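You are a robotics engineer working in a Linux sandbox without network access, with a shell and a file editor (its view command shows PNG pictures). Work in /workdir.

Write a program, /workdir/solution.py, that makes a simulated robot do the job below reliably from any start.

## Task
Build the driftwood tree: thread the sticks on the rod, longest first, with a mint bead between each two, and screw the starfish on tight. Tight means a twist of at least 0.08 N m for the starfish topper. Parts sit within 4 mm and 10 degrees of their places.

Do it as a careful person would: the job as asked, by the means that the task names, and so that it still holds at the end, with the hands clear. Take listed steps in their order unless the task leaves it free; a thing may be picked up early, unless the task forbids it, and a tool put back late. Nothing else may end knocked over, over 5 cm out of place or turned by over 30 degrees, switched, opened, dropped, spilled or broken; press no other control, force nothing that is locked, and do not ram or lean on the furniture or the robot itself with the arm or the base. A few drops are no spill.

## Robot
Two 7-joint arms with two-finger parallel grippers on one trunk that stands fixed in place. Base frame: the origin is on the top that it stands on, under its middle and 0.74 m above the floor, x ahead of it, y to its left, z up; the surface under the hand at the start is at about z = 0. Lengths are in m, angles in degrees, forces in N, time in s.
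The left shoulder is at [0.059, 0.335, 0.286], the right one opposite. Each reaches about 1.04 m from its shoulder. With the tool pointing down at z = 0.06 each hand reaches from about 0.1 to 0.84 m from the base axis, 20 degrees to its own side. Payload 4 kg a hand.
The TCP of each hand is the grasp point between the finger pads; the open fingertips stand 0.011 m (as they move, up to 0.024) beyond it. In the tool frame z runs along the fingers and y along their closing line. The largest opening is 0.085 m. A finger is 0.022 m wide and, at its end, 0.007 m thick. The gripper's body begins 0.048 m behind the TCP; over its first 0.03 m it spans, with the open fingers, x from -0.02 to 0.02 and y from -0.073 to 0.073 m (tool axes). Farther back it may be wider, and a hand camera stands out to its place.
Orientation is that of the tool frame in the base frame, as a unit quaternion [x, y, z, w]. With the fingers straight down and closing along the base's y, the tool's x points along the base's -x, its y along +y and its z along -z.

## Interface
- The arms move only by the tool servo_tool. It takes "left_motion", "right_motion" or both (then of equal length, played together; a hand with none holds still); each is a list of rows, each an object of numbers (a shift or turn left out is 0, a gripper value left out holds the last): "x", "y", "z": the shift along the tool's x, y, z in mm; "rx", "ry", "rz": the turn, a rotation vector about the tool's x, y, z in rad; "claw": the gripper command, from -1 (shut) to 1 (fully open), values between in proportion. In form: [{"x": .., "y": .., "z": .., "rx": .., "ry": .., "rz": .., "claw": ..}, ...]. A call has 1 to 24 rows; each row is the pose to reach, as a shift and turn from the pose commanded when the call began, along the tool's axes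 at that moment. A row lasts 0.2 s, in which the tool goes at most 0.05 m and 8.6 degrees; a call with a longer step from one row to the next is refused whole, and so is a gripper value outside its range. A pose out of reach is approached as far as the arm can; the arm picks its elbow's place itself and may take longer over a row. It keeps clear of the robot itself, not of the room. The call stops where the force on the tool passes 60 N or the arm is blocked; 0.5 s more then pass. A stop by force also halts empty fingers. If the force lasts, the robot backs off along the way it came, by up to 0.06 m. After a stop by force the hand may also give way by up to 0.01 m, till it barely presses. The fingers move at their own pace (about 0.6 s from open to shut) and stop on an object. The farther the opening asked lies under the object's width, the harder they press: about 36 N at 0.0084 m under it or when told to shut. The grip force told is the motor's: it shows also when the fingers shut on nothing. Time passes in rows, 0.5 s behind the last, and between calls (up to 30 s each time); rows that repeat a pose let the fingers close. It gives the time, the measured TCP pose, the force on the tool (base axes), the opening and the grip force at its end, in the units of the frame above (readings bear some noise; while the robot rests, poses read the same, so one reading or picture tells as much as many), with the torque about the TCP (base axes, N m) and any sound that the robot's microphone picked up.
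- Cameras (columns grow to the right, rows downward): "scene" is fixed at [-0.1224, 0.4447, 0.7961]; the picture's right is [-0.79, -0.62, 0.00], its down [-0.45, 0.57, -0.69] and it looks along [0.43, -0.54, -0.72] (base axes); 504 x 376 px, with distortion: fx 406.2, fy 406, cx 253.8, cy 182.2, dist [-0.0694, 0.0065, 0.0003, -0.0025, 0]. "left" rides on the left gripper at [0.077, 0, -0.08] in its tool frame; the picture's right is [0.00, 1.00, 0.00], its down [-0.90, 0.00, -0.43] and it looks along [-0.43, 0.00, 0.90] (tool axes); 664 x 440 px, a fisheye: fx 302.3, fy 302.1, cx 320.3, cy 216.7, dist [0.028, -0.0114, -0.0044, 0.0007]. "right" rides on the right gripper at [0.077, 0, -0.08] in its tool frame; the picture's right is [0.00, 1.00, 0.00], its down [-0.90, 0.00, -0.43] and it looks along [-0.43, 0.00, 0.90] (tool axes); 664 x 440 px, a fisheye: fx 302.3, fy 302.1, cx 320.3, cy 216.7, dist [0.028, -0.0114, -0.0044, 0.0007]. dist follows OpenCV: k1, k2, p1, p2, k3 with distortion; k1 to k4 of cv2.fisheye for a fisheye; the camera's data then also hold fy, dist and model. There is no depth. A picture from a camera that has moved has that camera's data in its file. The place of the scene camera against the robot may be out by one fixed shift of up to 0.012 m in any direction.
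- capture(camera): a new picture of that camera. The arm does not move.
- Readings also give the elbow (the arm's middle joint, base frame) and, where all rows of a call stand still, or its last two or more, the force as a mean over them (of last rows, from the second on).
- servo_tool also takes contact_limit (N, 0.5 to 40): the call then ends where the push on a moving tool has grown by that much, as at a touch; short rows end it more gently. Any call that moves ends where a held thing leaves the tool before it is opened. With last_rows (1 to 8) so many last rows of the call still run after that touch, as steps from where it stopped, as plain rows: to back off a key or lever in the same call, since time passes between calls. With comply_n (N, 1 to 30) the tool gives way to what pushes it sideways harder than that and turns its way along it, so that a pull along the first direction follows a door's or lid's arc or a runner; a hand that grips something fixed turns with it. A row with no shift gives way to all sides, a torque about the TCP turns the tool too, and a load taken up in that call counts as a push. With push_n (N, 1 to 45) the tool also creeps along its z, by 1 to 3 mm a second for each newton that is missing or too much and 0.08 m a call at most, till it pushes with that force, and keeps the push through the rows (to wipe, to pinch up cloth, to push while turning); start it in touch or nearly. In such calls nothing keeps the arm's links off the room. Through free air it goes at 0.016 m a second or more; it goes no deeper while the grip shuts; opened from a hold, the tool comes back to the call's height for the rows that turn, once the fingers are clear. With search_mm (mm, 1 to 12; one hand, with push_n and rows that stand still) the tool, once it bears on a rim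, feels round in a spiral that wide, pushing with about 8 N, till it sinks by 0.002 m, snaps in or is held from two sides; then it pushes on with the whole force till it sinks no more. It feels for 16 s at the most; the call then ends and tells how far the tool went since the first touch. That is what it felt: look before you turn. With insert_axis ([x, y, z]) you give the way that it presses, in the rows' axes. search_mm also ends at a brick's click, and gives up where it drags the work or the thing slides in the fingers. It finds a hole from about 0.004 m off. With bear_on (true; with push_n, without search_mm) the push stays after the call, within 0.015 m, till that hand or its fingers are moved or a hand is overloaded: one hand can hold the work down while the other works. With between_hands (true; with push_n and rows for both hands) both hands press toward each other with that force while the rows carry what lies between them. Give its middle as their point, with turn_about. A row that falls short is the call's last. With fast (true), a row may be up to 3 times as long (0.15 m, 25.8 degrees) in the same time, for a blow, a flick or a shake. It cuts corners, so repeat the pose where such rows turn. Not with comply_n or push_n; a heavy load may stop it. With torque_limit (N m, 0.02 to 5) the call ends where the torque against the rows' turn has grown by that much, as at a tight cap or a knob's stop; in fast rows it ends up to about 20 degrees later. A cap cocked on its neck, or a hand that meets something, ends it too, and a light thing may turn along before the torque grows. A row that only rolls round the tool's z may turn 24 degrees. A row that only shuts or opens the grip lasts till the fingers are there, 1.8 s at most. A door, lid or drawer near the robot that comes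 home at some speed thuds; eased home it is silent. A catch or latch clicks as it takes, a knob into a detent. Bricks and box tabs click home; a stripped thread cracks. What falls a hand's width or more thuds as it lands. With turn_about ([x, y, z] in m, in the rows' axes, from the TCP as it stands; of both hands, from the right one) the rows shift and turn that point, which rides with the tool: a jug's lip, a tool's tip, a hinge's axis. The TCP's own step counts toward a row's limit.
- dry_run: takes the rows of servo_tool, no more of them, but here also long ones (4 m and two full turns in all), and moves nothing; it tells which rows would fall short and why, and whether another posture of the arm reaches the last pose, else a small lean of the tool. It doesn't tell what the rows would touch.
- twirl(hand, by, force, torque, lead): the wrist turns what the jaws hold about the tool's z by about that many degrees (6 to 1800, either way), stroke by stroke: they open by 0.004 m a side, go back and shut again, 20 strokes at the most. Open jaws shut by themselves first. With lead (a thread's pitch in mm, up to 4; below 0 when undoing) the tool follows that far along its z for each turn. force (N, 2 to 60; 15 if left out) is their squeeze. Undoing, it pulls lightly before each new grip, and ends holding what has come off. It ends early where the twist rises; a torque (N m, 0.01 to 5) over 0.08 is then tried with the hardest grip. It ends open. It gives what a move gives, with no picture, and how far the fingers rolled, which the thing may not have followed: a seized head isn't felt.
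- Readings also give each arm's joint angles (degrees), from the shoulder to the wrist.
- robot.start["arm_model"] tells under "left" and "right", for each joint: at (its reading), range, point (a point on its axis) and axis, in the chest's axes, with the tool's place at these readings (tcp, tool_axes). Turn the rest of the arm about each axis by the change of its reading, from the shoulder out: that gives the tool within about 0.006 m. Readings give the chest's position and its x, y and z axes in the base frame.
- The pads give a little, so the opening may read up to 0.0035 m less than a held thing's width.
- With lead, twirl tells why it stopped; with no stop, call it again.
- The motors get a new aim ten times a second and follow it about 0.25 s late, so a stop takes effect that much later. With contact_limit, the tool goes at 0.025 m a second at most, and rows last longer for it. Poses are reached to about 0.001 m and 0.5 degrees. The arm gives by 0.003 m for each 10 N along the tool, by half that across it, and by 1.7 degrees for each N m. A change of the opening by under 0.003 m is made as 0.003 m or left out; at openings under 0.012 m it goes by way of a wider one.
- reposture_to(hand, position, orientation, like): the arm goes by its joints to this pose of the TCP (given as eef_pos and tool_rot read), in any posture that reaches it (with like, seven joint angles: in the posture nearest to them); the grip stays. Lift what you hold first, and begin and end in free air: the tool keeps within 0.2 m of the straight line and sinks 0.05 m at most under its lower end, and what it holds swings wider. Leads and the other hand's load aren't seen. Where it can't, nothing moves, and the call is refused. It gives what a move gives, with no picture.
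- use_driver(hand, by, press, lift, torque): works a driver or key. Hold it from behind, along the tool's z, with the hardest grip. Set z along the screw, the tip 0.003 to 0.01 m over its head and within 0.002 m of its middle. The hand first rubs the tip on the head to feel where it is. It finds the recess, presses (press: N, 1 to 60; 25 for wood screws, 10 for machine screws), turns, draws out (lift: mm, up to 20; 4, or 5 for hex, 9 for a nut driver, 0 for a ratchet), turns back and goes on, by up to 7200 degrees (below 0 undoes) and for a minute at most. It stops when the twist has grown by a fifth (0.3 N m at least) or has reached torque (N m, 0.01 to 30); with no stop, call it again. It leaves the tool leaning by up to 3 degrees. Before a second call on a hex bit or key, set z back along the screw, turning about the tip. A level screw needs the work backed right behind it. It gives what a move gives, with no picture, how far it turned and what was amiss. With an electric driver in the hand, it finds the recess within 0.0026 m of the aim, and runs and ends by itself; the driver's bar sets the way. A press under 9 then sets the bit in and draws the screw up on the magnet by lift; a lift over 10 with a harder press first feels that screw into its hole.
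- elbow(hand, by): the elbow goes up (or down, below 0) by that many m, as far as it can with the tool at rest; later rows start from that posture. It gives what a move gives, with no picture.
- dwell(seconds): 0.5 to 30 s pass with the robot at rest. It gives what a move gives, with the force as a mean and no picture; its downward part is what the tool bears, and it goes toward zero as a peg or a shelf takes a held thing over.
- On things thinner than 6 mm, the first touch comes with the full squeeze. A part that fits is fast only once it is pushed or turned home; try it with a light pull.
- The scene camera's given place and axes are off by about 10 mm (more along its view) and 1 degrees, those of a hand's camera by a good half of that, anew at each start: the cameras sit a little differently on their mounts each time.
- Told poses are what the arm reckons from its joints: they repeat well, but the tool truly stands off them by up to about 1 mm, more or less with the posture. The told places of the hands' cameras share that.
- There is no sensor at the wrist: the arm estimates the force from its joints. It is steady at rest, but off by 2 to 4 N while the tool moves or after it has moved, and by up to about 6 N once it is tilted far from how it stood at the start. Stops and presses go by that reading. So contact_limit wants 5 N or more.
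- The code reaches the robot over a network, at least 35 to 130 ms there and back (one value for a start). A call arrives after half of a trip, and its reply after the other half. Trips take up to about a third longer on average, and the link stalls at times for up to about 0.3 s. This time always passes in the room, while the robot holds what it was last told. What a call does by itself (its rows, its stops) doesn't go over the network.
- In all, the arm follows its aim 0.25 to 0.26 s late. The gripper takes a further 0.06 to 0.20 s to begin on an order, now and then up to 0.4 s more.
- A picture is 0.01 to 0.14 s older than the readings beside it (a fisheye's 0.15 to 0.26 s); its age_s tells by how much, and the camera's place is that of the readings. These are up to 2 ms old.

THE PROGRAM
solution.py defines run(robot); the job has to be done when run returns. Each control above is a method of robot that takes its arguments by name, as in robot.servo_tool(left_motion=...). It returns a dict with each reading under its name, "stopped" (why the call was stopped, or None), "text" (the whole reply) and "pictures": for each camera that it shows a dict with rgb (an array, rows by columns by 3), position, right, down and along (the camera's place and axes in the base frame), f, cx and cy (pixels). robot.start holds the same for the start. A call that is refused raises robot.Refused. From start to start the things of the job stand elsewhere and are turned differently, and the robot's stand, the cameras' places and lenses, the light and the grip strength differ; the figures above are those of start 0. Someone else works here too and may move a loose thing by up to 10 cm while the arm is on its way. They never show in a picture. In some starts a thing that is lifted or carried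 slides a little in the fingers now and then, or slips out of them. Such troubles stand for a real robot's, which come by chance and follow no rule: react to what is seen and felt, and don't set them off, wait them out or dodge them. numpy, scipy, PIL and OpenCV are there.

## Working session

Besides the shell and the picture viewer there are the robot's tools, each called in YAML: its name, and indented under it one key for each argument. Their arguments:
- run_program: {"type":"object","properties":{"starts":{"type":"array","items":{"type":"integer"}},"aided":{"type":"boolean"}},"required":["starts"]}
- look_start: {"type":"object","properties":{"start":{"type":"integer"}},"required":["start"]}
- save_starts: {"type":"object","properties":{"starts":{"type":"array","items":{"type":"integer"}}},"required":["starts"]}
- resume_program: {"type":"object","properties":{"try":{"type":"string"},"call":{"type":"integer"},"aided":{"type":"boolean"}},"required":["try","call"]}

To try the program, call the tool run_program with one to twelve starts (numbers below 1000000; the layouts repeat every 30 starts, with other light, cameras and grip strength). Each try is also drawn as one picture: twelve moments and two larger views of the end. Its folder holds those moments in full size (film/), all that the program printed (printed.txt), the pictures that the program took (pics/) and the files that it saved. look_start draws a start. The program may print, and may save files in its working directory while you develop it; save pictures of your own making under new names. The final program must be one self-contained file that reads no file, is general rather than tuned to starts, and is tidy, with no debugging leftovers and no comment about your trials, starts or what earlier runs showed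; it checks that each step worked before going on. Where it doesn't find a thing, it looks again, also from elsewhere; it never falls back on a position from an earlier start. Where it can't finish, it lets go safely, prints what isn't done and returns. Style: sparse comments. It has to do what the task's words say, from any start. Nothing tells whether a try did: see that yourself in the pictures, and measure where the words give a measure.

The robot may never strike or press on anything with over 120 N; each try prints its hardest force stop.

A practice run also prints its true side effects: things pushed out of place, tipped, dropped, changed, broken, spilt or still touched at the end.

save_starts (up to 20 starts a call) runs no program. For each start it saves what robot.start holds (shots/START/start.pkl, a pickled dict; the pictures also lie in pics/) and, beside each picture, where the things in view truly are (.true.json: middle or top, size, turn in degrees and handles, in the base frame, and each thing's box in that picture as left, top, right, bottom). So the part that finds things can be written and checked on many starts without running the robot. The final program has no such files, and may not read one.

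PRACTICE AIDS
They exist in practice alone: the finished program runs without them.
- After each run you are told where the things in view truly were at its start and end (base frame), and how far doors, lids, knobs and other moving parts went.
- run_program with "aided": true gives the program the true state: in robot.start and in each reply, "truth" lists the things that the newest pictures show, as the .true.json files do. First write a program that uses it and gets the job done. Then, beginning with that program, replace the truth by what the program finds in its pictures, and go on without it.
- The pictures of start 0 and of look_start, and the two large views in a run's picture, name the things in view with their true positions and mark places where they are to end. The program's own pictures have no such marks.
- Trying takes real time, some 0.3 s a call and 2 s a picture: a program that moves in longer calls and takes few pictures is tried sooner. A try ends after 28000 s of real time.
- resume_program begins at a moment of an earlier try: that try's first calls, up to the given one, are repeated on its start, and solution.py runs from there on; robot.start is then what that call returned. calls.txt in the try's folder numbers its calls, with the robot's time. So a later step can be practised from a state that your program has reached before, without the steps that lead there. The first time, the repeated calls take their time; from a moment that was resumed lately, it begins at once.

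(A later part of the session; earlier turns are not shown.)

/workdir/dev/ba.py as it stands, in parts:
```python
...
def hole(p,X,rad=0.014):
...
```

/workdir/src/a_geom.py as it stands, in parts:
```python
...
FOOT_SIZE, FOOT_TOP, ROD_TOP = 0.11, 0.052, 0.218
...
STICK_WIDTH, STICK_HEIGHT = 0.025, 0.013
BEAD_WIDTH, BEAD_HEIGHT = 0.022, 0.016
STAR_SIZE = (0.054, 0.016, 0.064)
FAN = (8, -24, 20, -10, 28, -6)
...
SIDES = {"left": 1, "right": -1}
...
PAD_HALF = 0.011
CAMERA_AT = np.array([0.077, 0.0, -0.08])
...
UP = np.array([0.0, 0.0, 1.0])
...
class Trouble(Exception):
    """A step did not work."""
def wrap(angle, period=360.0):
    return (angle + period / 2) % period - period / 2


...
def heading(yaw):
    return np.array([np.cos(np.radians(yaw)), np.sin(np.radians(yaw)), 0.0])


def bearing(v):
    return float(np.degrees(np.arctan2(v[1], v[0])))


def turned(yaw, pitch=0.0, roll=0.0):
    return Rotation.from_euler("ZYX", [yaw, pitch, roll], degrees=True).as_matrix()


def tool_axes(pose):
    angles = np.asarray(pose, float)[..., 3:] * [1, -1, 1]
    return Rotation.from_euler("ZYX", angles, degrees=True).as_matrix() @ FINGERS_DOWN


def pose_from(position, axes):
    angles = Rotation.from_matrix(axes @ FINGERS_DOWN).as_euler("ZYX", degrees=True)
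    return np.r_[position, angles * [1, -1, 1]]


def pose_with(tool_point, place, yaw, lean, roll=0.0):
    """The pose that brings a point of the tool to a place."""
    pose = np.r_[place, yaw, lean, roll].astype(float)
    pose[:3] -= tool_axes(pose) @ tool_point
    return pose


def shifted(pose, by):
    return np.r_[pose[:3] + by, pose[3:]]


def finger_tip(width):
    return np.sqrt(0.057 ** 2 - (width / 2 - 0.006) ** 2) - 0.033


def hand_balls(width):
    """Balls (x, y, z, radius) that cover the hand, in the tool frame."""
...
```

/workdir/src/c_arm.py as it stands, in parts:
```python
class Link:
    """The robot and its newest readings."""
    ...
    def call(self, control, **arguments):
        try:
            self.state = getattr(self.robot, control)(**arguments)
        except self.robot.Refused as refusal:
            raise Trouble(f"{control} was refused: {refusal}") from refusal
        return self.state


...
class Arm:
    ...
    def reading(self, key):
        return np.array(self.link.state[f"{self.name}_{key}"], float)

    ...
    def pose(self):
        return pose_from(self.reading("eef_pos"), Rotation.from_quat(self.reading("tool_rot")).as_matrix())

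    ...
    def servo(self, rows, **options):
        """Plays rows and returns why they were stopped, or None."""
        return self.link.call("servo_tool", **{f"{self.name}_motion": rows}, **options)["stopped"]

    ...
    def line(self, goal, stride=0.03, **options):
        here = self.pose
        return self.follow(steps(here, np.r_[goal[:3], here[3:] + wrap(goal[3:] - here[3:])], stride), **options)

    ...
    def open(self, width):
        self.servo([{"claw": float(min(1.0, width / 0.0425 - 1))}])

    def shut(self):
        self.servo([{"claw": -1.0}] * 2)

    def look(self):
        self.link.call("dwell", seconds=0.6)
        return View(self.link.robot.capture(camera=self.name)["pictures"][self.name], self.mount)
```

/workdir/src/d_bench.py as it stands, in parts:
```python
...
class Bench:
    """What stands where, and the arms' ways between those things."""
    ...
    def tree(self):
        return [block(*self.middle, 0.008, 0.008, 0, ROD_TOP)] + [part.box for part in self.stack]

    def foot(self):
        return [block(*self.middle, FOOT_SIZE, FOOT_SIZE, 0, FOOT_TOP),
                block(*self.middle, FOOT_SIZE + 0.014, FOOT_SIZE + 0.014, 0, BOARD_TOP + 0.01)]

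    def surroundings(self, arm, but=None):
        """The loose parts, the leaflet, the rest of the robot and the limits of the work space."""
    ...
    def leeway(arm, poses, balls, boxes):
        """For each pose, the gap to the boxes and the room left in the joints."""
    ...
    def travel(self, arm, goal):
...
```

```bash
cd /workdir; cat dev/ex4.py | cut -c1-200; cat dev/ex7.py | cut -c1-200; head -14 runs/010_start5/printed.txt | cut -c1-200; head -8 runs/006_start5/calls.txt | cut -c1-150; cat runs/006_start5/pics/010_right.json
```

```text
def extra(o): return [l for l in o['text'].split('\n') if not l.startswith(('left','right_','chest','right joints'))]
def star(g,name):
    o=g.snap('left',name); print('   TRUE',[(t['centre'],t['yaw'],t['tilt'],t['foot_top_z']) for t in o['truth'] if 'star' in t['name']])
def run(robot):
    np.set_printoptions(suppress=True)
    g = Rig(robot)
    bx, by = 0.268, 0.03
    rep(g,'left', [0.33, 0.25, 0.33], down(120))
    rep(g,'left', [0.33, 0.25, 0.33], down(230))
    rep(g,'left', [bx+0.06, by+0.09, 0.27], down(235,55))
    rep(g,'right', [0.319, -0.12, 0.30], down(3))
    rep(g,'left', [0.33, 0.25, 0.33], down(230))
    g.move('right',[0.319,-0.075,0.12],down(3),claw=-0.1); g.snap('right','above')
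    g.move('right',[0.319,-0.062,0.09],down(3))
    g.move('right',[0.319,-0.062,0.041],down(3),contact_limit=8); g.snap('right','at')
    g.move('right',claw=-1,hold=4); o=g.snap('right','shut'); print([t for t in o['truth'] if 'star' in t['name']])
    g.move('right',[0.319,-0.065,0.27],down(3))
    rep(g,'left', [bx+0.07, by+0.10, 0.27], down(235,55))
    g.move('right',[bx,by,0.27],down(-30))
    g.move('right',[bx,by,0.252],down(-30)); g.snap('right','over'); star(g,'over')
    o=g.servo('right',[{}]*3,push_n=6,search_mm=4); print(extra(o),o['right_eef_pos'],o['right_wrist_force'],o['right_torque']); star(g,'on')
    for k in range(20):
        o=g.servo('right',[dict(rz=np.radians(15*i)) for i in range(1,13)],push_n=5,torque_limit=0.15)
        print(k,extra(o),o['right_eef_pos'],o['right_wrist_force'],o['right_torque'],o['right_width'],o['right_joint angles'][6]); star(g,'t%d'%k)
        if o['stopped']: break
        g.servo('right',[dict(claw=0.9)]*2)
        g.servo('right',[dict(rz=-np.radians(20*i)) for i in range(1,10)])
        g.servo('right',[dict(claw=-1)]*2)
    o=robot.dwell(seconds=1); print(o['right_torque'])
    o=g.servo('right',[dict(claw=0.9)]*2); print(o['right_torque']); star(g,'end')
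def extra(o): return [l[:70] for l in o['text'].split('\n') if not l.startswith(('left','right_','chest','right joints','time'))]
def star(g,name):
    o=g.snap('left',name); print('   TRUE',[(t['centre'][2],t['yaw'],t['tilt']) for t in o['truth'] if 'star' in t['name'] or 'foot' in t['name']])
def tq(g,n=2):
    v=[g.r.dwell(seconds=0.5)['right_torque'][2] for _ in range(n)]
    return round(float(np.mean(v)),3)
def run(robot):
    np.set_printoptions(suppress=True)
    g = Rig(robot)
    o=g.servo('right',[dict(claw=-1)]*2)
    for k in range(16):
        o=g.servo('right',[dict(rz=np.radians(7.5*i),z=0.5*i/24) for i in range(1,25)],torque_limit=0.33)
        print(k,extra(o),o['right_eef_pos'][2],o['right_joint angles'][6])
        a=tq(g); g.servo('right',[dict(claw=0.9)]*2); b=tq(g); print('  twist',round(a-b,3))
        if a-b>0.08: break
        if g.last['right_joint angles'][6]<-10: o=g.servo('right',[dict(rz=-np.radians(20*i)) for i in range(1,10)])
        o=g.servo('right',[dict(claw=-1)]*2)
    star(g,'x')
    o=g.servo('right',[dict(claw=-1)]*2)
    for k in range(14):
        o=g.servo('right',[dict(rz=np.radians((0.4 if k<6 else 1.5)*i)) for i in range(1,4)]); print(extra(o),tq(g),o['right_width'],end=''); star(g,'x')
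    o=g.servo('right',[dict(claw=0.9)]*2); print(tq(g)); star(g,'end')
0 [] 0.2441 -100.7
  twist -0.02
1 [] 0.2438 -102.1
  twist -0.03
2 [] 0.2435 -103.5
  twist -0.03
3 [] 0.2425 -105.0
  twist -0.025
4 ['stopped in row 10 (right hand): the torque grew by the amount asked; t'] 0.2428 -9.6
  twist -0.005
5 ['stopped in row 16 (right hand): the torque grew by the amount asked; t'] 0.2425 -94.0
  twist 0.39
   TRUE [(0.243, 10.0, 0), (0.115, -91.0, 0)]
[] 0.46 0.0164   TRUE [(0.243, 10.0, 0), (0.115, -91.0, 0)]
1 3.3 s reposture_to
2 7.8 s reposture_to
3 15.1 s reposture_to
4 19.0 s reposture_to
5 27.0 s reposture_to
6 29.0 s servo_tool
7 29.1 s capture
8 32.3 s servo_tool
{"position": [0.3598, -0.2244, 0.3238], "right": [-1.0, -0.0012, 0.0013], "down": [0.0013, -0.0052, 1.0], "along": [-0.0012, 1.0, 0.0052], "f": 302.3, "cx": 320.3, "cy": 216.7, "fy": 302.1, "dist": [0.028, -0.0114, -0.0044, 0.0007], "model": "fisheye", "age_s": 0.232}
```

```bash
cd /workdir; cat > src/b_see.py <<'EOF'
@dataclass(eq=False)
class Part:
    """A part's box. Its x runs along its length and its z along its hole."""
    kind: str
    centre: np.ndarray
    axes: np.ndarray
    size: tuple

    @property
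    def box(self):
        return self.centre, self.axes, self.size

    @property
    def yaw(self):
        return bearing(self.axes[:, 0])

    @property
    def top(self):
        return self.centre + self.axes[:, 2] * self.size[2] / 2

    @property
    def bottom(self):
        return self.centre - self.axes[:, 2] * self.size[2] / 2

    @property
    def balls(self):
        radius = max(self.size[1:]) / 2
        reach = max(0.0, self.size[0] / 2 - radius)
        spots = np.linspace(-reach, reach, 1 + int(np.ceil(reach / 0.008)))
        return np.array([[*(self.centre + s * self.axes[:, 0]), radius] for s in spots])

    def in_tool(self, pose):
        axes = tool_axes(pose)
        return Part(self.kind, axes.T @ (self.centre - pose[:3]), axes.T @ self.axes, self.size)


class View:
    """A hand camera's picture, with the camera's place corrected by its measured mount."""

    def __init__(self, picture, mount):
        self.picture = picture
        told = np.array([picture["right"], picture["down"], picture["along"]], float).T
        self.origin = np.array(picture["position"], float) + told @ mount[:3]
        self.axes = told @ Rotation.from_rotvec(mount[3:]).as_matrix()


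EOF
cat > src/e_job.py <<'EOF'
def pad_point(lean, part):
    """Where in the tool a flat part's middle lies when the pads end just above its underside."""
    angle = np.radians(abs(lean))
    x = 0.006 * min(1.0, abs(lean) / 36)
    rise = part.size[2] / 2 - 0.0013
    z = finger_tip(part.size[1]) - (rise - (PAD_HALF - x) * np.sin(angle)) / np.cos(angle)
    return np.array([np.copysign(x, lean), 0.0, z])


def leans_for(depth):
    """Leans at which the rod passes the hand when a part's middle is this far down it."""
    if depth > 0.108:
        return (36, 40)
    return (26, 36) if depth > 0.05 else (12, 26, 36)


def merit(gaps, rooms, enough=0.015):
    if gaps.min() < 0.002 or rooms.min() < 0:
        return -np.inf
    return 2 * min(gaps.min() / enough, 1) + min(rooms.min() / 25, 1)


def camera_pose(place, yaw, lean):
    return pose_with(CAMERA_AT, place, yaw, lean)


class Job:
    def __init__(self, robot):
        self.link = Link(robot)
        self.arms = [Arm(self.link, name) for name in SIDES]
        self.bench = Bench(self.arms)
        self.working = None

    def park(self, arm):
        y = self.bench.middle[1] + 0.45 * arm.side
        goal = np.array([0.35, y, 0.3, 90 * arm.side, 0, 0])
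        if np.linalg.norm(arm.pose[:3] - goal[:3]) > 0.02:
            self.bench.travel(arm, goal)

    def use(self, arm):
        for other in self.arms:
            if other is not arm:
                self.park(other)

    def overview(self):
        views = []
        for arm in self.arms:
            x, y, z = arm.pose[:3]
            arm.line(np.array([x, y, max(z, 0.35), 15 * arm.side, 0, 0]))
            arm.line(np.array([0.33, 0.22 * arm.side, 0.36, 90 * arm.side, -25, 0]))
            views.append(arm.look())
        return views

    def truth_parts(self):
        out = []
        for t in self.link.robot.seen:
            kind = [k for k in ("stick", "bead", "star") if k in t["name"]]
            if kind:
                size = {"stick": (t["size"][0], STICK_WIDTH, STICK_HEIGHT), "bead": (BEAD_WIDTH, BEAD_WIDTH, BEAD_HEIGHT), "star": STAR_SIZE}[kind[0]]
                c = np.array(t["centre"]); c[2] = t["foot_top_z"][0] + size[2] / 2
                out.append(Part(kind[0], c, turned(t["yaw"]), size))
        return out

    def survey(self):
        self.overview()
        T = self.link.robot.everything
        self.bench.middle = np.array([t for t in T if "foot" in t["name"]][0]["centre"][:2])
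        leaf = [t for t in T if "leaflet" in t["name"]][0]
        axes = turned(leaf["yaw"] + 90, 27)
        self.bench.leaflet = (np.array([leaf["centre"][0] - 0.096, leaf["centre"][1], 0]) + axes @ [0.02, 0, 0.15], axes, (0.04, 0.42, 0.3))
        self.link.robot.seen = list({tuple(t["centre"]): t for t in T}.values())
        self.bench.loose = self.truth_parts()
        for arm in self.arms:
            arm.rod = self.bench.middle

    def calibrate(self, arm):
        self.use(arm)
        x, y = self.bench.middle
        s = arm.side
        spot = np.array([x + 0.02, y + 0.2 * s, 0.025])
        for yaw, lean, height in ((45, -15, 0.19), (100, -35, 0.2), (110, 5, 0.19), (180, -10, 0.19)):
            place = spot + height * (UP - np.tan(np.radians(lean + 12)) * heading(yaw * s))
            try:
                self.bench.travel(arm, camera_pose(place, yaw * s, lean))
                arm.look()
            except Trouble as trouble:
                print("calib", yaw, trouble)
        for yaw, back in ((190, 0.0), (130, 0.025), (70, 0.0)):
            place = np.array([x, y, ROD_TOP + 0.12]) - back * heading(yaw * s)
            try:
                self.bench.travel(arm, camera_pose(place, yaw * s, -15))
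                arm.look()
            except Trouble as trouble:
                print("rod", yaw, trouble)

    def plan(self, parts, seat, fan):
        """The best part, arm, grasp and yaw at the rod."""
        bench = self.bench
        best = (-np.inf,)
        for arm, lean in itertools.product(self.arms, leans_for(ROD_TOP - seat - parts[0].size[2] / 2)):
            point = pad_point(lean, parts[0])
            balls = hand_balls(parts[0].size[1] + 0.014)
            yaws = np.arange(0, 360, 15) if fan is None else (90 + fan, 270 + fan)
            ends = []
            boxes = bench.surroundings(arm)[:-3]
            for yaw in yaws:
                poses = np.array([pose_with(point, [*arm.rod, z], yaw, lean) for z in np.linspace(seat + 0.007, ROD_TOP + 0.03, 4)])
                ends.append(merit(*bench.leeway(arm, poses, balls, boxes), enough=0.03))
            for part in parts:
                boxes = bench.foot() + bench.tree() + bench.surroundings(arm, but=part)[:-3]
                for yaw in np.arange(0, 360, 15) if fan is None else (part.yaw, part.yaw + 180):
                    grasp = pose_with(point, part.centre, yaw, lean)
                    poses = np.array([shifted(grasp, UP * up) for up in (0, 0.015, 0.03, 0.06)])
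                    scores = np.array(ends) - abs(wrap(np.array(yaws) - yaw)) / 300
                    score = merit(*bench.leeway(arm, poses, balls, boxes)) + scores.max() - lean / 100
                    score += 0.3 * np.sign(arm.side * (part.centre[1] - bench.middle[1]))
                    if score > best[0]:
                        best = (score, part, arm, yaw, lean, yaws[scores.argmax()])
        if len(best) == 1:
            raise Trouble(f"no hand can take the {parts[0].kind}")
        print("plan", best[1].kind, round(best[0], 2), best[2].name, np.round(best[3:]))
        return best[1:]

    def relook(self, arm, part):
        arm.look()
        near = [p for p in self.truth_parts() if p.kind == part.kind and p.size == part.size and p.centre[2] < 0.05]
        others = [p for p in self.bench.loose if p is not part]
        near = [p for p in near if all(np.linalg.norm(p.centre - o.centre) > 0.01 for o in others)]
        if not near:
            raise Trouble("gone")
        found = min(near, key=lambda p: np.linalg.norm(p.centre - part.centre))
        moved = np.linalg.norm(found.centre - part.centre)
        part.centre, part.axes = found.centre, found.axes
        if moved > 0.012:
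            raise Trouble("moved")

    def take(self, arm, part, grasp):
        arm.line(shifted(grasp, UP * (part.size[2] + 0.004)), stride=0.02)
        arm.line(shifted(grasp, UP * 0.004), stride=0.005, contact_limit=8)
        print(" down", arm.line(grasp, stride=0.0015, contact_limit=8), np.round((arm.pose - grasp)[:3] * 1000, 1), arm.reading("wrist_force"))
        arm.shut()
        print(" shut", arm.width, arm.reading("wrist_force"))
        if abs(arm.width - part.size[1]) > 0.005:
            arm.open(part.size[1] + 0.014)
            arm.line(shifted(grasp, UP * 0.07))
            raise Trouble("missed")
        arm.load = part.in_tool(arm.pose)
        self.bench.loose.remove(part)
        arm.look()
        stopped = arm.line(shifted(grasp, UP * 0.06), stride=0.015)
        if stopped:
            raise Trouble(stopped)

    def add(self, parts, seat, fan):
        part, arm, yaw, lean, end_yaw = self.plan(parts, seat, fan)
        self.use(arm)
        self.working = arm
        point = pad_point(lean, part)
        arm.open(part.size[1] + 0.014)
        self.bench.travel(arm, pose_with(point, part.centre + UP * 0.06, yaw, lean))
        self.relook(arm, part)
        self.take(arm, part, pose_with(point, part.centre, yaw, lean))

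        def at(z):
            return pose_with(arm.load.bottom, [*arm.rod, z], end_yaw, lean)
        self.bench.travel(arm, at(ROD_TOP + 0.025))
        arm.line(at(ROD_TOP + 0.008), stride=0.008)
        arm.look()
        held = [t for t in self.link.robot.seen if t["foot_top_z"][0] > 0.21]
        print(" held", [(np.round((np.array(t["centre"]) - [*arm.rod, ROD_TOP + 0.008 + part.size[2] / 2]) * 1000, 1), round(wrap(t["yaw"] - end_yaw, 180)), t["tilt"]) for t in held], arm.width)
        arm.line(at(ROD_TOP + 0.003), stride=0.003)
        stopped = arm.line(at(ROD_TOP - 0.008), stride=0.001, contact_limit=6)
        print(" enter", stopped, np.round((arm.pose - at(ROD_TOP))[:3] * 1000, 1), arm.reading("wrist_force"))
        if stopped:
            arm.servo([{}] * 3, push_n=5, search_mm=6, insert_axis=(tool_axes(arm.pose).T @ -UP).tolist())
            off = (arm.pose - at(ROD_TOP))[:3]
            print(" search", np.round(off * 1000, 1), arm.reading("wrist_force"))
            if off[2] > -0.01:
                raise Trouble("no hole")
            arm.load.centre -= tool_axes(arm.pose).T @ (off * [1, 1, 0])
        stopped = arm.line(at(seat + 0.004), stride=0.008, contact_limit=10)
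        print(" slide", stopped, np.round((arm.pose - at(seat))[:3] * 1000, 1), arm.reading("wrist_force"))
        stopped = arm.line(at(seat), stride=0.001, contact_limit=6)
        print(" seat", stopped, np.round((arm.pose - at(seat))[:3] * 1000, 1), arm.reading("wrist_force"))
        arm.open(part.size[1] + 0.014)
        top = at(ROD_TOP + 0.025)
        arm.load = None
        self.bench.stack.append(Part(part.kind, np.r_[arm.rod, seat + part.size[2] / 2], turned(end_yaw), part.size))
        arm.line(top)
        arm.look()
        print(" stack", [(t["centre"][2], round(wrap(t["yaw"] - 90, 180)), t["tilt"]) for t in self.link.robot.seen if t["foot_top_z"][0] > 0.04 and "stick" in t["name"]], self.link.state["time"])

    def twist(self, arm):
        return self.link.call("dwell", seconds=0.6)[arm.name + "_torque"][2]

    def top_off(self):
        bench = self.bench
        star = [p for p in bench.loose if p.kind == "star"][0]
        point = np.array([0, 0, 0.0])
        best = (-np.inf,)
        for arm, yaw in itertools.product(self.arms, (star.yaw, star.yaw + 180)):
            grasp = pose_with(point, star.centre, yaw, 0)
            poses = np.array([shifted(grasp, UP * up) for up in (0, 0.015, 0.03, 0.08)])
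            boxes = bench.foot() + bench.tree() + bench.surroundings(arm, but=star)[:-3]
            g, r = bench.leeway(arm, poses, hand_balls(0.026), boxes)
            print("star", arm.name, round(yaw), np.round(g.min(), 3), np.round(r.min()))
            score = merit(g, r)
            if score > best[0]:
                best = (score, arm, yaw)
        if len(best) == 1:
            raise Trouble("no star grasp")
        _, arm, yaw = best
        self.use(arm)
        self.working = arm
        arm.open(0.026)
        bench.travel(arm, pose_with(point, star.centre + UP * 0.08, yaw, 0))
        self.relook(arm, star)
        self.take(arm, star, pose_with(point, star.centre, yaw, 0))
        end_yaw = 90 * arm.side

        def at(z):
            return pose_with(arm.load.bottom, [*arm.rod, z], end_yaw, 0)
        bench.travel(arm, at(ROD_TOP + 0.025))
        arm.line(at(ROD_TOP + 0.008), stride=0.008)
        arm.look()
        print(" held", [t for t in self.link.robot.seen if t["foot_top_z"][0] > 0.21])
        arm.line(at(ROD_TOP + 0.002), stride=0.003)
        stopped = arm.line(at(ROD_TOP - 0.0045), stride=0.0007, contact_limit=6)
        print(" enter", stopped, np.round((arm.pose - at(ROD_TOP))[:3] * 1000, 1), arm.reading("wrist_force"))
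        arm.load = None
        count = 18 if arm.side < 0 else 10
        for stroke in range(12):
            stopped = arm.servo([{"rz": np.radians(7.5 * i), "z": i / 48} for i in range(1, count + 1)], torque_limit=0.45)
            a = self.twist(arm)
            f = arm.reading("wrist_force")
            arm.open(0.08)
            b = self.twist(arm)
            print(" stroke", stroke, bool(stopped), round(a - b, 2), np.round(arm.pose, 4), f, arm.reading("joint angles")[6])
            if a - b > 0.15 and stopped:
                break
            arm.servo([{"rz": -np.radians(20 * i)} for i in range(1, 10)])
            arm.shut()
            count = 24
        arm.line(shifted(arm.pose, UP * 0.08))
        arm.look()

    def run(self):
        self.survey()
        for arm in self.arms[::-1]:
            self.calibrate(arm)
        seat = FOOT_TOP
        for k in range(12):
            for attempt in range(3):
                try:
                    if k == 11:
                        self.top_off()
                    elif k % 2:
                        self.add([p for p in self.bench.loose if p.kind == "bead"], seat, None)
                    else:
                        self.add([max((p for p in self.bench.loose if p.kind == "stick"), key=lambda p: p.size[0])], seat, FAN[k // 2])
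                    break
                except Trouble as trouble:
                    print("TROUBLE", k, trouble, self.link.robot.count)
                    if self.working.load is not None and self.working.width > 0.01:
                        return
                    self.working.load = None
                    self.link.robot.everything = []
                    for arm in self.arms:
                        self.use(arm)
                        self.bench.travel(arm, np.array([0.33, 0.22 * arm.side + self.bench.middle[1], 0.36, 90 * arm.side, -25, 0]))
                        arm.open(0.085)
                        arm.look()
                    self.link.robot.seen = list({tuple(t["centre"]): t for t in self.link.robot.everything if t["foot_top_z"][0] < 0.03}.values())
                    self.bench.loose = self.truth_parts()
            else:
                return
            seat += (STICK_HEIGHT, BEAD_HEIGHT)[k % 2]
        for arm in self.arms:
            self.park(arm)


def run(robot):
    Job(robot).run()
EOF
cat > src/z_debug.py <<'EOF'


import pickle, traceback
class Spy:
    def __init__(s, robot):
        s.r = robot; s.start = robot.start; s.Refused = robot.Refused; s.count = 0; s.log = []
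        s.seen = robot.start.get("truth", []); s.everything = list(s.seen)
        s.keep("start", {}, robot.start)
    def keep(s, name, kw, o):
        rec = {k: v for k, v in o.items() if k != "pictures"}
        rec["pictures"] = {c: {k: v for k, v in p.items() if k != "rgb"} for c, p in o.get("pictures", {}).items()}
        rec.update(n=s.count, call=name, args=kw, where=[f.name for f in traceback.extract_stack()[-9:-2]])
        s.log.append(rec)
    def __getattr__(s, name):
        def f(**kw):
            s.count += 1
            o = getattr(s.r, name)(**kw)
            s.keep(name, kw, o)
            if name == "capture":
                s.seen = o.get("truth", []); s.everything += s.seen
            for l in o.get("text", "").split("\n"):
                if l.startswith("heard"): print("   #%d" % s.count, l)
            return o
        return f
_run = run
def run(robot):
    np.set_printoptions(suppress=True, linewidth=200)
    spy = Spy(robot)
    import io, contextlib
    buf = io.StringIO()
    try:
        with contextlib.redirect_stdout(buf):
            try:
                _run(spy)
            except Exception:
                print("CRASH", traceback.format_exc())
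    finally:
        pickle.dump(spy.log, open("log.pkl", "wb"))
        open("out.txt", "w").write(buf.getvalue())
        print("\n".join(l[:150] for l in buf.getvalue().split("\n")[-3:]))
EOF
cat > mk.sh <<'EOF'
#!/bin/bash
cd /workdir
cat src/a_geom.py src/b_see.py src/c_arm.py src/d_bench.py src/e_job.py > solution.py
[ "$1" = final ] || cat src/z_debug.py >> solution.py
python3 -m py_compile solution.py && wc -l solution.py
EOF
chmod +x mk.sh; ./mk.sh
```

```text
675 solution.py
```

run_program:
  starts: [0]
  aided: true

```text
start 0: the program ran to its end; ended at 270 s after 163 calls; force stops 0; side effects: dt stick2 is still touched; picture: runs/015_start0/film.png
truly, at the start (base frame, m): driftwood stick middle [0.243, 0.195, 0.019], turned -88.0 degrees; mint barrel bead middle [0.308, -0.205, 0.02], turned -90.0 degrees; driftwood stick middle [0.187, -0.235, 0.019], turned -92.0 degrees; mint barrel bead middle [0.291, -0.244, 0.02], turned 6.0 degrees; driftwood stick middle [0.359, 0.185, 0.019], turned -93.0 degrees; mint barrel bead middle [0.308, -0.315, 0.02], turned -90.0 degrees; driftwood stick middle [0.183, 0.18, 0.019], turned -87.0 degrees; mint barrel bead middle [0.363, -0.23, 0.02], turned -90.0 degrees; driftwood stick middle [0.248, -0.255, 0.019], turned -86.0 degrees; mint barrel bead middle [0.36, -0.273, 0.02], turned 84.0 degrees; driftwood stick middle [0.301, 0.13, 0.019], turned -93.0 degrees; starfish topper middle [0.297, -0.158, 0.044], turned -36.0 degrees; driftwood tree leaflet middle [0.514, -0.07, 0.133], turned -91.0 degrees; slate tree foot middle [0.268, -0.02, 0.115], turned -90.0 degrees; driftwood project board middle [0.268, -0.02, 0.011], turned -90.0 degrees
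truly, at the end (base frame, m): driftwood stick middle [0.267, -0.02, 0.059], turned -82.0 degrees; mint barrel bead middle [0.308, -0.205, 0.02], turned -90.0 degrees; driftwood stick middle [0.266, -0.02, 0.087], turned -114.0 degrees; mint barrel bead middle [0.291, -0.244, 0.02], turned 6.0 degrees; driftwood stick middle [0.244, 0.036, 0.224], turned -72.0 degrees; mint barrel bead middle [0.268, -0.021, 0.073], turned -100.0 degrees; driftwood stick middle [0.183, 0.18, 0.019], turned -87.0 degrees; mint barrel bead middle [0.363, -0.23, 0.02], turned -90.0 degrees; driftwood stick middle [0.248, -0.255, 0.019], turned -86.0 degrees; mint barrel bead middle [0.269, -0.02, 0.102], turned 116.0 degrees; driftwood stick middle [0.301, 0.13, 0.019], turned -93.0 degrees; starfish topper middle [0.297, -0.158, 0.044], turned -36.0 degrees; slate tree foot middle [0.268, -0.02, 0.115], turned -90.0 degrees; driftwood project board middle [0.268, -0.02, 0.011], turned -90.0 degrees; driftwood tree leaflet middle [0.514, -0.07, 0.133], turned -91.0 degrees
 search [-5.5  1.7 -0.4] [ 0.8 -4.3  4.3]
TROUBLE 4 no hole 163
```

```bash
cd /workdir; d=$(ls -d runs/* | tail -1); echo $d; cut -c1-200 $d/out.txt
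```

```text
runs/015_start0
calib 180 the right hand fell short
calib 110 the left hand fell short
calib 180 the left hand fell short
plan stick 2.76 left [92. 36. 98.]
 down None [-0.4 -0.3 -0.2] [0.  0.6 1.2]
 shut 0.0241 [0.  0.7 1.3]
 held [(array([-1. ,  0. ,  0.5]), 0, 0)] 0.0241
 enter None [ 0.2 -0.2 -7.8] [ 1.2 -0.7  1.2]
 slide None [ 0.8 -0.6  3.2] [-0.5  0.6  0. ]
 seat None [-0.6 -0.3  0.9] [ 0.4 -1.   0.4]
 stack [(0.059, 8, 0)] 102.1
plan bead 5.94 right [120  36 120]
 down None [-0.1  0.3  0.3] [-0.7 -1.1 -0.6]
 shut 0.022 [-0.5 -0.8  2.1]
 held [(array([ 2., -3.,  0.]), -41, 2)] 0.022
 enter stopped in row 7 (right hand): the force on the tool changed by as much as was asked; the commanded pose now lies on the row's line, as far along as the tool got [ 0.4 -0.6  0. ] [ 0.3 -1.1  0.
 search [ -2.   3. -57.] [-1.2 -1.3  0.6]
 slide None [0.5 0.  4.2] [-2.6 -1.5  0.9]
 seat None [ 0.1 -0.2  0.1] [-0.6 -1.   1.4]
 stack [(0.059, 8, 0)] 151.9
plan stick 4.73 right [-92.  36. 246.]
 down None [-0.7 -0.6 -0.3] [0.4 0.3 1.4]
 shut 0.0241 [0.3 0.6 1.3]
 held [(array([-1. ,  1. ,  0.5]), 0, 0)] 0.0241
 enter None [-0.2  0.1 -8. ] [1.  0.1 1.8]
 slide None [-0.5  0.6  3.8] [0.6 0.1 0. ]
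 seat None [-0.1 -0.2  0. ] [ 0.5 -0.2  0.6]
 stack [(0.059, 8, 0), (0.088, -24, 0)] 189.6
plan bead 5.84 right [ 90  36 120]
 down None [ 0.2 -0.6  0.1] [-0.8 -1.6  0.1]
 shut 0.022 [-0.7 -1.6  0.1]
 held [(array([0., 0., 1.]), -4, 2)] 0.022
 enter None [-0.4 -0.2 -7.8] [-1.  -0.8  0.3]
 slide None [-0.5 -0.4  4. ] [-0.2 -1.1  0.9]
 seat None [ 0.5  0.1 -0.3] [-1.5 -1.7  1.2]
 stack [(0.059, 8, 0), (0.087, -24, 0)] 226.6
plan stick 5.42 left [ 87.  26. 110.]
 down None [ 0.8  0.1 -0.2] [2.  0.1 1.2]
 shut 0.023 [2.1 0.  1.6]
 held [(array([-18. ,  54. ,   1.5]), -1, 1)] 0.023
 enter stopped in row 8 (left hand): the force on the tool changed by as much as was asked; the commanded pose now lies on the row's line, as far along as the tool got [-0.1 -0.2  0. ] [ 0.6 -0.3  1. 
 search [-5.5  1.7 -0.4] [ 0.8 -4.3  4.3]
TROUBLE 4 no hole 163
```

```bash
cd /workdir; cat > dev/lg.py <<'EOF'
import pickle,sys,numpy as np
exec(open('/workdir/src/a_geom.py').read())
np.set_printoptions(suppress=True,linewidth=220,precision=3)
L=pickle.load(open(sys.argv[1]+'/log.pkl','rb')); a,b=int(sys.argv[2]),int(sys.argv[3]); key=sys.argv[4] if len(sys.argv)>4 else None
h='left'
for l in L:
    A=l['args']
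    if 'left_motion' in A: h='left'
    if 'right_motion' in A: h='right'
    if not a<=l['n']<=b: continue
    s=f"{l['n']} {l['call'][:5]} {'/'.join(l['where'][-5:-2])}"
    if h+'_eef_pos' in l:
        p=pose_from(l[h+'_eef_pos'],Rotation.from_quat(l[h+'_tool_rot']).as_matrix())
        s+=f" {h[0]} t{l['time']} n{len(A.get(h+'_motion',[]))} {np.round(p[:3]*1000,1)} {np.round(p[3:]).astype(int)} w{l[h+'_width']*1000:.1f} F{l[h+'_wrist_force']}"
        if key in (None,'J'): s+=f" J{np.round(l[h+'_joint angles']).astype(int)}"
        if l['stopped']: s+=' '+l['stopped'][:90]
        s+=' '+' '.join(x[:110] for x in l['text'].split('\n') if not x.startswith(('left_','right_','chest','time','left joints','right joints','stopped')))
    if key and key!='J':
        for t in l.get('truth',[]):
            if key in t['name'] or key==str(t['size'][0]): s+=f" T{t['centre']} {t['yaw']} {t['tilt']}"
    print(s)
EOF
python3 dev/lg.py runs/015_start0 1 52 | grep -v "dwell\|captu"; python3 dev/lg.py runs/015_start0 144 163 0.14
```

```text
1 servo overview/line/follow l t1.1 n3 [430.  162.1 350.1] [15  0  0] w85.3 F[1.7, -1.0, 0.3] J[ -9  18 -47  83  13  85 128] 
2 servo overview/line/follow l t4.3 n13 [330.3 219.6 360.3] [ 90 -25   0] w85.3 F[0.1, -1.7, 1.3] J[-35  -5 -27 106 -27  83 102] 
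5 servo overview/line/follow r t6.6 n3 [ 463.9 -281.8  350.5] [-15   0   0] w85.3 F[-0.7, -0.7, -0.6] J[-40  30 -77  82  29  90 130] 
6 servo overview/line/follow r t9.8 n13 [ 330.2 -220.4  360. ] [-90 -25   0] w85.3 F[-0.3, -1.3, 0.0] J[-82 -11 -63 106 -33  89 114] 
9 servo park/travel/follow l t13.0 n7 [348.9 430.5 300.3] [90  0  0] w85.3 F[1.0, -2.3, 1.9] J[-38   2 -19 106   1  72 108] 
10 servo calibrate/travel/follow r t15.3 n9 [ 333.4 -264.2  117.4] [-45 -15   0] w85.3 F[-1.9, -2.0, -0.2] J[-39  34 -56 123  21  46 105] 
13 servo calibrate/travel/follow r t19.1 n10 [ 269.7 -320.2  115.5] [-100  -35    0] w85.3 F[-0.4, -0.7, -0.4] J[-86  39 -60 141   0  30 108] 
16 servo calibrate/travel/follow r t22.8 n8 [ 279.7 -244.4  141.7] [-110    5    0] w85.3 F[-0.5, -1.0, -0.5] J[ -5  12 -35 133  15  42  29] 
19 servo calibrate/travel/follow r t26.9 n13 [ 244.6 -226.4  128.6] [-161   -6    0] w85.3 F[0.2, -1.1, 0.6] J[-29   9 -64 145  22  27 -35] right hand out of reach, approached as far as the arm can: row 10 (row 10: joint 4 at its end (1 is at the sho
20 servo calibrate/travel/follow r t29.1 n8 [217.5 -10.  240.7] [170 -15   0] w85.3 F[-0.5, -0.7, -0.9] J[  38   15  -47  110   29   65 -109] 
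23 servo calibrate/travel/follow r t33.1 n11 [249.5 -42.1 241. ] [-130  -15    0] w85.3 F[-0.7, 0.1, 0.0] J[ -1   3 -61 121   7  44 -14] 
26 servo calibrate/travel/follow r t37.0 n11 [286.4 -69.6 240.2] [-70 -15   0] w85.3 F[-0.8, -1.0, -0.7] J[-22  18 -71 114   5  53  60] 
29 servo park/travel/follow r t41.2 n12 [ 351.1 -470.   300.4] [-90   0   0] w85.3 F[0.2, -1.0, 0.0] J[-91  21 -86 103  21  77  91] 
30 servo calibrate/travel/follow l t43.6 n9 [332.4 223.9 117.5] [ 45 -15   0] w85.3 F[0.5, -0.3, 2.1] J[-18  26 -35 123   3  43 118] 
33 servo calibrate/travel/follow l t49.2 n11 [270.2 280.7 115.7] [100 -35   0] w85.3 F[1.3, -1.8, 3.5] J[-84  50 -77 145  32  26  64] 
36 servo calibrate/travel/follow l t51.5 n8 [270.6 280.7 115.6] [100 -35   1] w85.3 F[-1.0, -1.8, 3.6] J[-85  56 -83 145  44  31  48] left hand out of reach, approached as far as the arm can: row 1 (row 1: joint 4 at its end (1 is at the should
37 servo calibrate/travel/follow l t53.5 n17 [263.7 261.7 193.7] [116 -30   0] w85.3 F[-0.4, -0.3, 1.8] J[-106   34 -110  145   11   33   53] left hand out of reach, approached as far as the arm can: row 5 (row 5: joint 4 at its end (1 is at the should
38 servo calibrate/travel/follow l t57.7 n15 [215.4 -29.8 241.7] [-170  -15    0] w85.3 F[0.7, -1.0, 0.9] J[ -90  -15 -160  104   11   60  -87] 
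41 servo calibrate/travel/follow l t61.6 n11 [249.2   2.5 241.1] [130 -15   0] w85.3 F[0.0, -3.5, 0.8] J[ -92   -6 -147  116   -2   44   -5] 
44 servo calibrate/travel/follow l t65.6 n11 [287.   30.6 241.1] [ 70 -15   0] w85.3 F[-0.9, -1.4, 2.3] J[-117  -11 -150  111  -24   58   89] 
47 servo run/add/open l t68.1 n1 [286.8  30.5 241.2] [ 70 -15   0] w39.6 F[-1.0, -1.7, 2.0] J[-117  -11 -150  111  -24   58   89] 
48 servo add/travel/follow l t70.9 n11 [243.6 188.1  98.4] [92 36  0] w39.6 F[-0.6, -1.1, 1.8] J[-100  -39 -146  119    3   56   39] 
51 servo take/line/follow l t73.2 n3 [243.3 187.7  55.8] [92 36  0] w39.6 F[-0.2, -0.4, 2.3] J[-101  -45 -148  120    0   50   40] 
52 servo take/line/follow l t74.3 n3 [242.8 187.5  43. ] [92 36  0] w39.6 F[1.1, 0.1, 0.5] J[-101  -47 -148  120   -2   48   40] 
144 servo park/travel/follow r t229.8 n13 [ 313.9 -266.9  286.2] [-159   16    0] w35.6 F[-1.2, -0.3, -0.4]  T[0.359, 0.185, 0.019] -93.0 0
145 servo park/travel/follow r t232.8 n12 [ 349.5 -469.4  301.2] [-90   0   0] w35.6 F[-1.1, -0.6, 1.3]  T[0.359, 0.185, 0.019] -93.0 0
146 servo run/add/open l t233.5 n1 [348.3 430.1 300.5] [90  0  0] w39.2 F[0.3, -2.5, -0.5]  T[0.359, 0.185, 0.019] -93.0 0
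147 servo add/travel/follow l t236.0 n10 [358.2 179.4  98.7] [87 26  0] w39.2 F[1.3, 0.3, 0.4]  T[0.359, 0.185, 0.019] -93.0 0
148 dwell run/add/relook l t237.2 n0 [358.3 179.7  99.1] [87 26  0] w39.2 F[1.4, 0.0, 0.3]  T[0.359, 0.185, 0.019] -93.0 0
149 captu run/run/add T[0.359, 0.185, 0.019] -93.0 0
150 servo take/line/follow l t238.4 n3 [359.1 179.9  56.3] [87 26  0] w39.2 F[-0.1, 0.2, -0.4]  T[0.357, 0.24, 0.019] -93.0 0
151 servo take/line/follow l t239.5 n3 [357.9 179.9  43.6] [87 26  0] w39.2 F[1.6, -0.6, 2.4]  T[0.357, 0.24, 0.019] -93.0 0
152 servo take/line/follow l t240.6 n3 [359.5 179.8  39.2] [87 26  0] w39.2 F[2.0, 0.1, 1.2]  T[0.357, 0.24, 0.019] -93.0 0
153 servo add/take/shut l t241.8 n2 [359.5 179.7  39.3] [87 26  0] w23.0 F[2.1, 0.0, 1.6]  T[0.363, 0.242, 0.019] -94.0 1
154 dwell run/add/take l t242.9 n0 [359.5 179.7  39.3] [87 26  0] w23.0 F[1.9, 0.0, 1.5]  T[0.363, 0.242, 0.019] -94.0 1
155 captu run/run/add T[0.363, 0.242, 0.019] -94.0 1
156 servo take/line/follow l t244.5 n5 [358.7 179.  100. ] [87 26  0] w23.0 F[-0.2, -1.4, 0.8]  T[0.362, 0.241, 0.08] -94.0 1
157 servo add/travel/follow l t248.1 n15 [271.  -25.7 268.6] [110  26   0] w23.0 F[-0.8, -0.6, 0.8]  T[0.25, 0.033, 0.249] -71.0 1
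158 servo add/line/follow l t249.0 n2 [271.1 -24.6 253.5] [110  26   0] w23.0 F[1.5, -0.2, 2.1]  T[0.25, 0.034, 0.233] -71.0 1
159 dwell run/run/add l t250.1 n0 [271.3 -24.5 253.8] [110  26   0] w23.0 F[1.4, -0.2, 2.1]  T[0.25, 0.034, 0.234] -71.0 1
160 captu run/run/run T[0.25, 0.034, 0.234] -71.0 1
161 servo add/line/follow l t251.1 n2 [271.3 -24.8 247.8] [110  26   0] w23.0 F[1.0, -0.4, 1.5]  T[0.25, 0.033, 0.228] -71.0 1
162 servo add/line/follow l t253.2 n11 [270.6 -25.  245.3] [110  26  -1] w23.0 F[0.6, -0.3, 1.0] stopped in row 8 (left hand): the force on the tool changed by as much as was asked; the c  T[0.249, 0.033, 0.225] -71.0 1
163 servo run/run/add l t270.2 n3 [265.2 -23.1 244.9] [110  26   0] w23.0 F[0.8, -4.3, 4.3] the left tool went since the first touch: [-0.0057, 0.0019, -0.0005] T[0.244, 0.035, 0.224] -72.0 1
```

View /workdir/runs/015_start0/film.png

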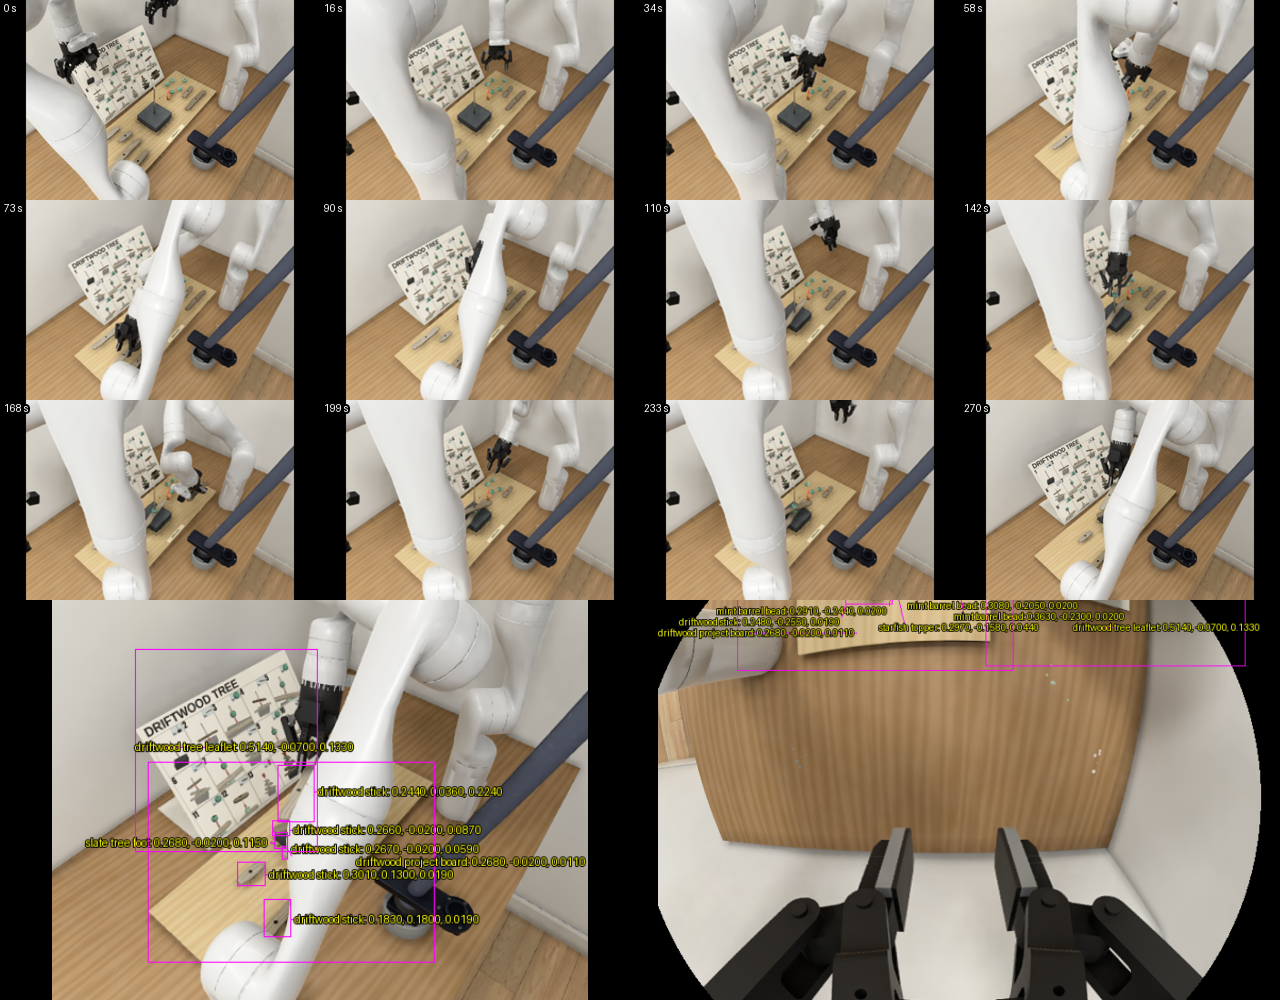

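```bash
cd /workdir; python3 - <<'EOF'
import pickle,numpy as np,os,glob
exec(open('/workdir/src/a_geom.py').read())
np.set_printoptions(suppress=True,linewidth=220,precision=1)
L=pickle.load(open('runs/015_start0/log.pkl','rb'))
for l in L:
    if 72<=l['n']<=92 and 'right_eef_pos' in l:
        p=np.array(l['right_eef_pos']); R=Rotation.from_quat(l['right_tool_rot']).as_matrix()
        for t in l['truth']:
            if 'bead' in t['name'] and np.linalg.norm(t['centre']-p)<0.04: print(l['n'],l['time'],l['where'][-4:-1],p*1000,R.T@(t['centre']-p)*1000,t['tilt'],t['yaw'],l['right_width'],np.round(l['right_joint angles']))
print([ (os.path.basename(f),int(os.path.getmtime(f))%1000) for f in sorted(glob.glob('runs/015_start0/pics/*.png'))][::4])
EOF
```

```text
76 115.8 ['line', 'follow', 'servo'] [ 311.4 -320.1   58.6] [17.9  0.4 34.8] 0 -90.0 0.0364 [-46.  46. -32. 120.  -2.  47. -41.]
77 117.1 ['line', 'follow', 'servo'] [ 311.4 -320.2   43.1] [ 8.6  0.3 22.3] 0 -90.0 0.0364 [-45.  48. -31. 120.  -1.  44. -41.]
78 118.2 ['line', 'follow', 'servo'] [ 311.1 -320.2   39.3] [ 6.3  0.1 19.2] 0 -90.0 0.0364 [-45.  48. -30. 121.  -1.  43. -41.]
79 119.4 ['take', 'shut', 'servo'] [ 311.1 -320.4   40.4] [ 9.7 -0.2 18.1] 2 -101.0 0.022 [-45.  48. -31. 121.  -1.  44. -41.]
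80 120.5 ['add', 'take', 'look'] [ 311.1 -320.3   40.4] [ 9.8 -0.2 18.1] 2 -101.0 0.022 [-45.  48. -31. 121.  -1.  44. -41.]
82 121.9 ['line', 'follow', 'servo'] [ 310.6 -321.4   98.4] [ 9.6  0.2 18.2] 2 -101.0 0.022 [-47.  40. -33. 119.  -5.  53. -41.]
83 125.8 ['travel', 'follow', 'servo'] [271.9 -26.  271.6] [ 9.8 -0.2 17.1] 2 -101.0 0.022 [-16.  17. -52. 113. -27.  57. -79.]
84 127.0 ['line', 'follow', 'servo'] [271.7 -25.4 254.4] [ 9.1  0.3 17.4] 2 -101.0 0.022 [-16.  20. -53. 114. -26.  53. -79.]
85 128.1 ['run', 'add', 'look'] [271.4 -25.3 254.2] [ 9.7  0.1 17.9] 2 -101.0 0.022 [-16.  20. -53. 115. -26.  53. -79.]
87 129.1 ['line', 'follow', 'servo'] [271.2 -25.8 249.4] [10.3  0.2 17.7] 2 -101.0 0.022 [-16.  20. -53. 115. -26.  52. -79.]
88 131.1 ['line', 'follow', 'servo'] [271.6 -26.2 246.4] [ 9.8  0.3 18.1] 2 -101.0 0.022 [-15.  20. -52. 115. -26.  51. -79.]
89 142.2 ['run', 'add', 'servo'] [269.2 -22.6 189.4] [ 9.3 -0.3 17.3] 2 -100.0 0.022 [-11.  28. -49. 121. -25.  40. -75.]
90 146.5 ['line', 'follow', 'servo'] [269.7 -22.6  97.5] [ 9.6  0.6 17.1] 2 -100.0 0.022 [ -4.  41. -44. 126. -23.  23. -70.]
91 148.0 ['line', 'follow', 'servo'] [269.3 -22.8  93.4] [10.2  0.2 17.8] 2 -100.0 0.022 [ -4.  42. -44. 126. -23.  22. -70.]
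92 149.0 ['add', 'open', 'servo'] [269.3 -22.9  93.2] [10.1  0.1 17.6] 0 -100.0 0.0356 [ -5.  42. -44. 126. -23.  22. -69.]
[('000_left.png', 0), ('010_right.png', 0), ('027_right.png', 0), ('043_left.png', 0), ('061_left.png', 0), ('093_right.png', 0), ('123_right.png', 0), ('151_right.png', 0), ('179_left.png', 0)]
```

```bash
cd /workdir; cat > dev/data.py <<'EOF'
import pickle,glob,numpy as np,cv2,os
def load(d):
    L=pickle.load(open(d+'/log.pkl','rb'))
    files=[f for f in sorted(glob.glob(d+'/pics/*.png'),key=lambda f:int(os.path.basename(f).split('_')[0])) if not os.path.basename(f).startswith('000_')]
    caps=[]; last=None
    for l in L:
        if l['call']=='capture':
            c=l['args']['camera']; r=dict(last); r.update({k:v for k,v in l.items() if v is not None}); r['cam']=c
            caps.append(r)
        else: last=l
    assert len(files)==len(caps),(len(files),len(caps))
    for r,f in zip(caps,files): r['file']=f
    return caps
def pic(r):
    p=dict(r['pictures'][r['cam']]); p['rgb']=cv2.imread(r['file'])[...,::-1].copy(); return p
def mont(ims,cols,out='/workdir/view/a.png'):
    h=max(i.shape[0] for i in ims); w=max(i.shape[1] for i in ims); rows=-(-len(ims)//cols)
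    m=np.zeros((h*rows,w*cols,3),np.uint8)
    for k,i in enumerate(ims):
        i=np.clip(i,0,255).astype(np.uint8)
        if i.ndim==2: i=np.dstack([i]*3)
        m[h*(k//cols):h*(k//cols)+i.shape[0],w*(k%cols):w*(k%cols)+i.shape[1]]=i
    cv2.imwrite(out,m[...,::-1])
EOF
python3 - <<'EOF'
import sys; sys.path.insert(0,'dev')
from data import *
C=load('runs/015_start0')
print([(c['n'],c['where'][-2]) for c in C])
S=[c for c in C if c['n']>47][:12]
mont([pic(c)['rgb'][40:380,150:490] for c in S],4)
EOF
```

```text
[(4, 'overview'), (8, 'overview'), (12, 'calibrate'), (15, 'calibrate'), (18, 'calibrate'), (22, 'calibrate'), (25, 'calibrate'), (28, 'calibrate'), (32, 'calibrate'), (35, 'calibrate'), (40, 'calibrate'), (43, 'calibrate'), (46, 'calibrate'), (50, 'relook'), (56, 'take'), (61, 'add'), (69, 'add'), (75, 'relook'), (81, 'take'), (86, 'add'), (95, 'add'), (100, 'relook'), (106, 'take'), (111, 'add'), (119, 'add'), (124, 'relook'), (130, 'take'), (135, 'add'), (143, 'add'), (149, 'relook'), (155, 'take'), (160, 'add')]
```

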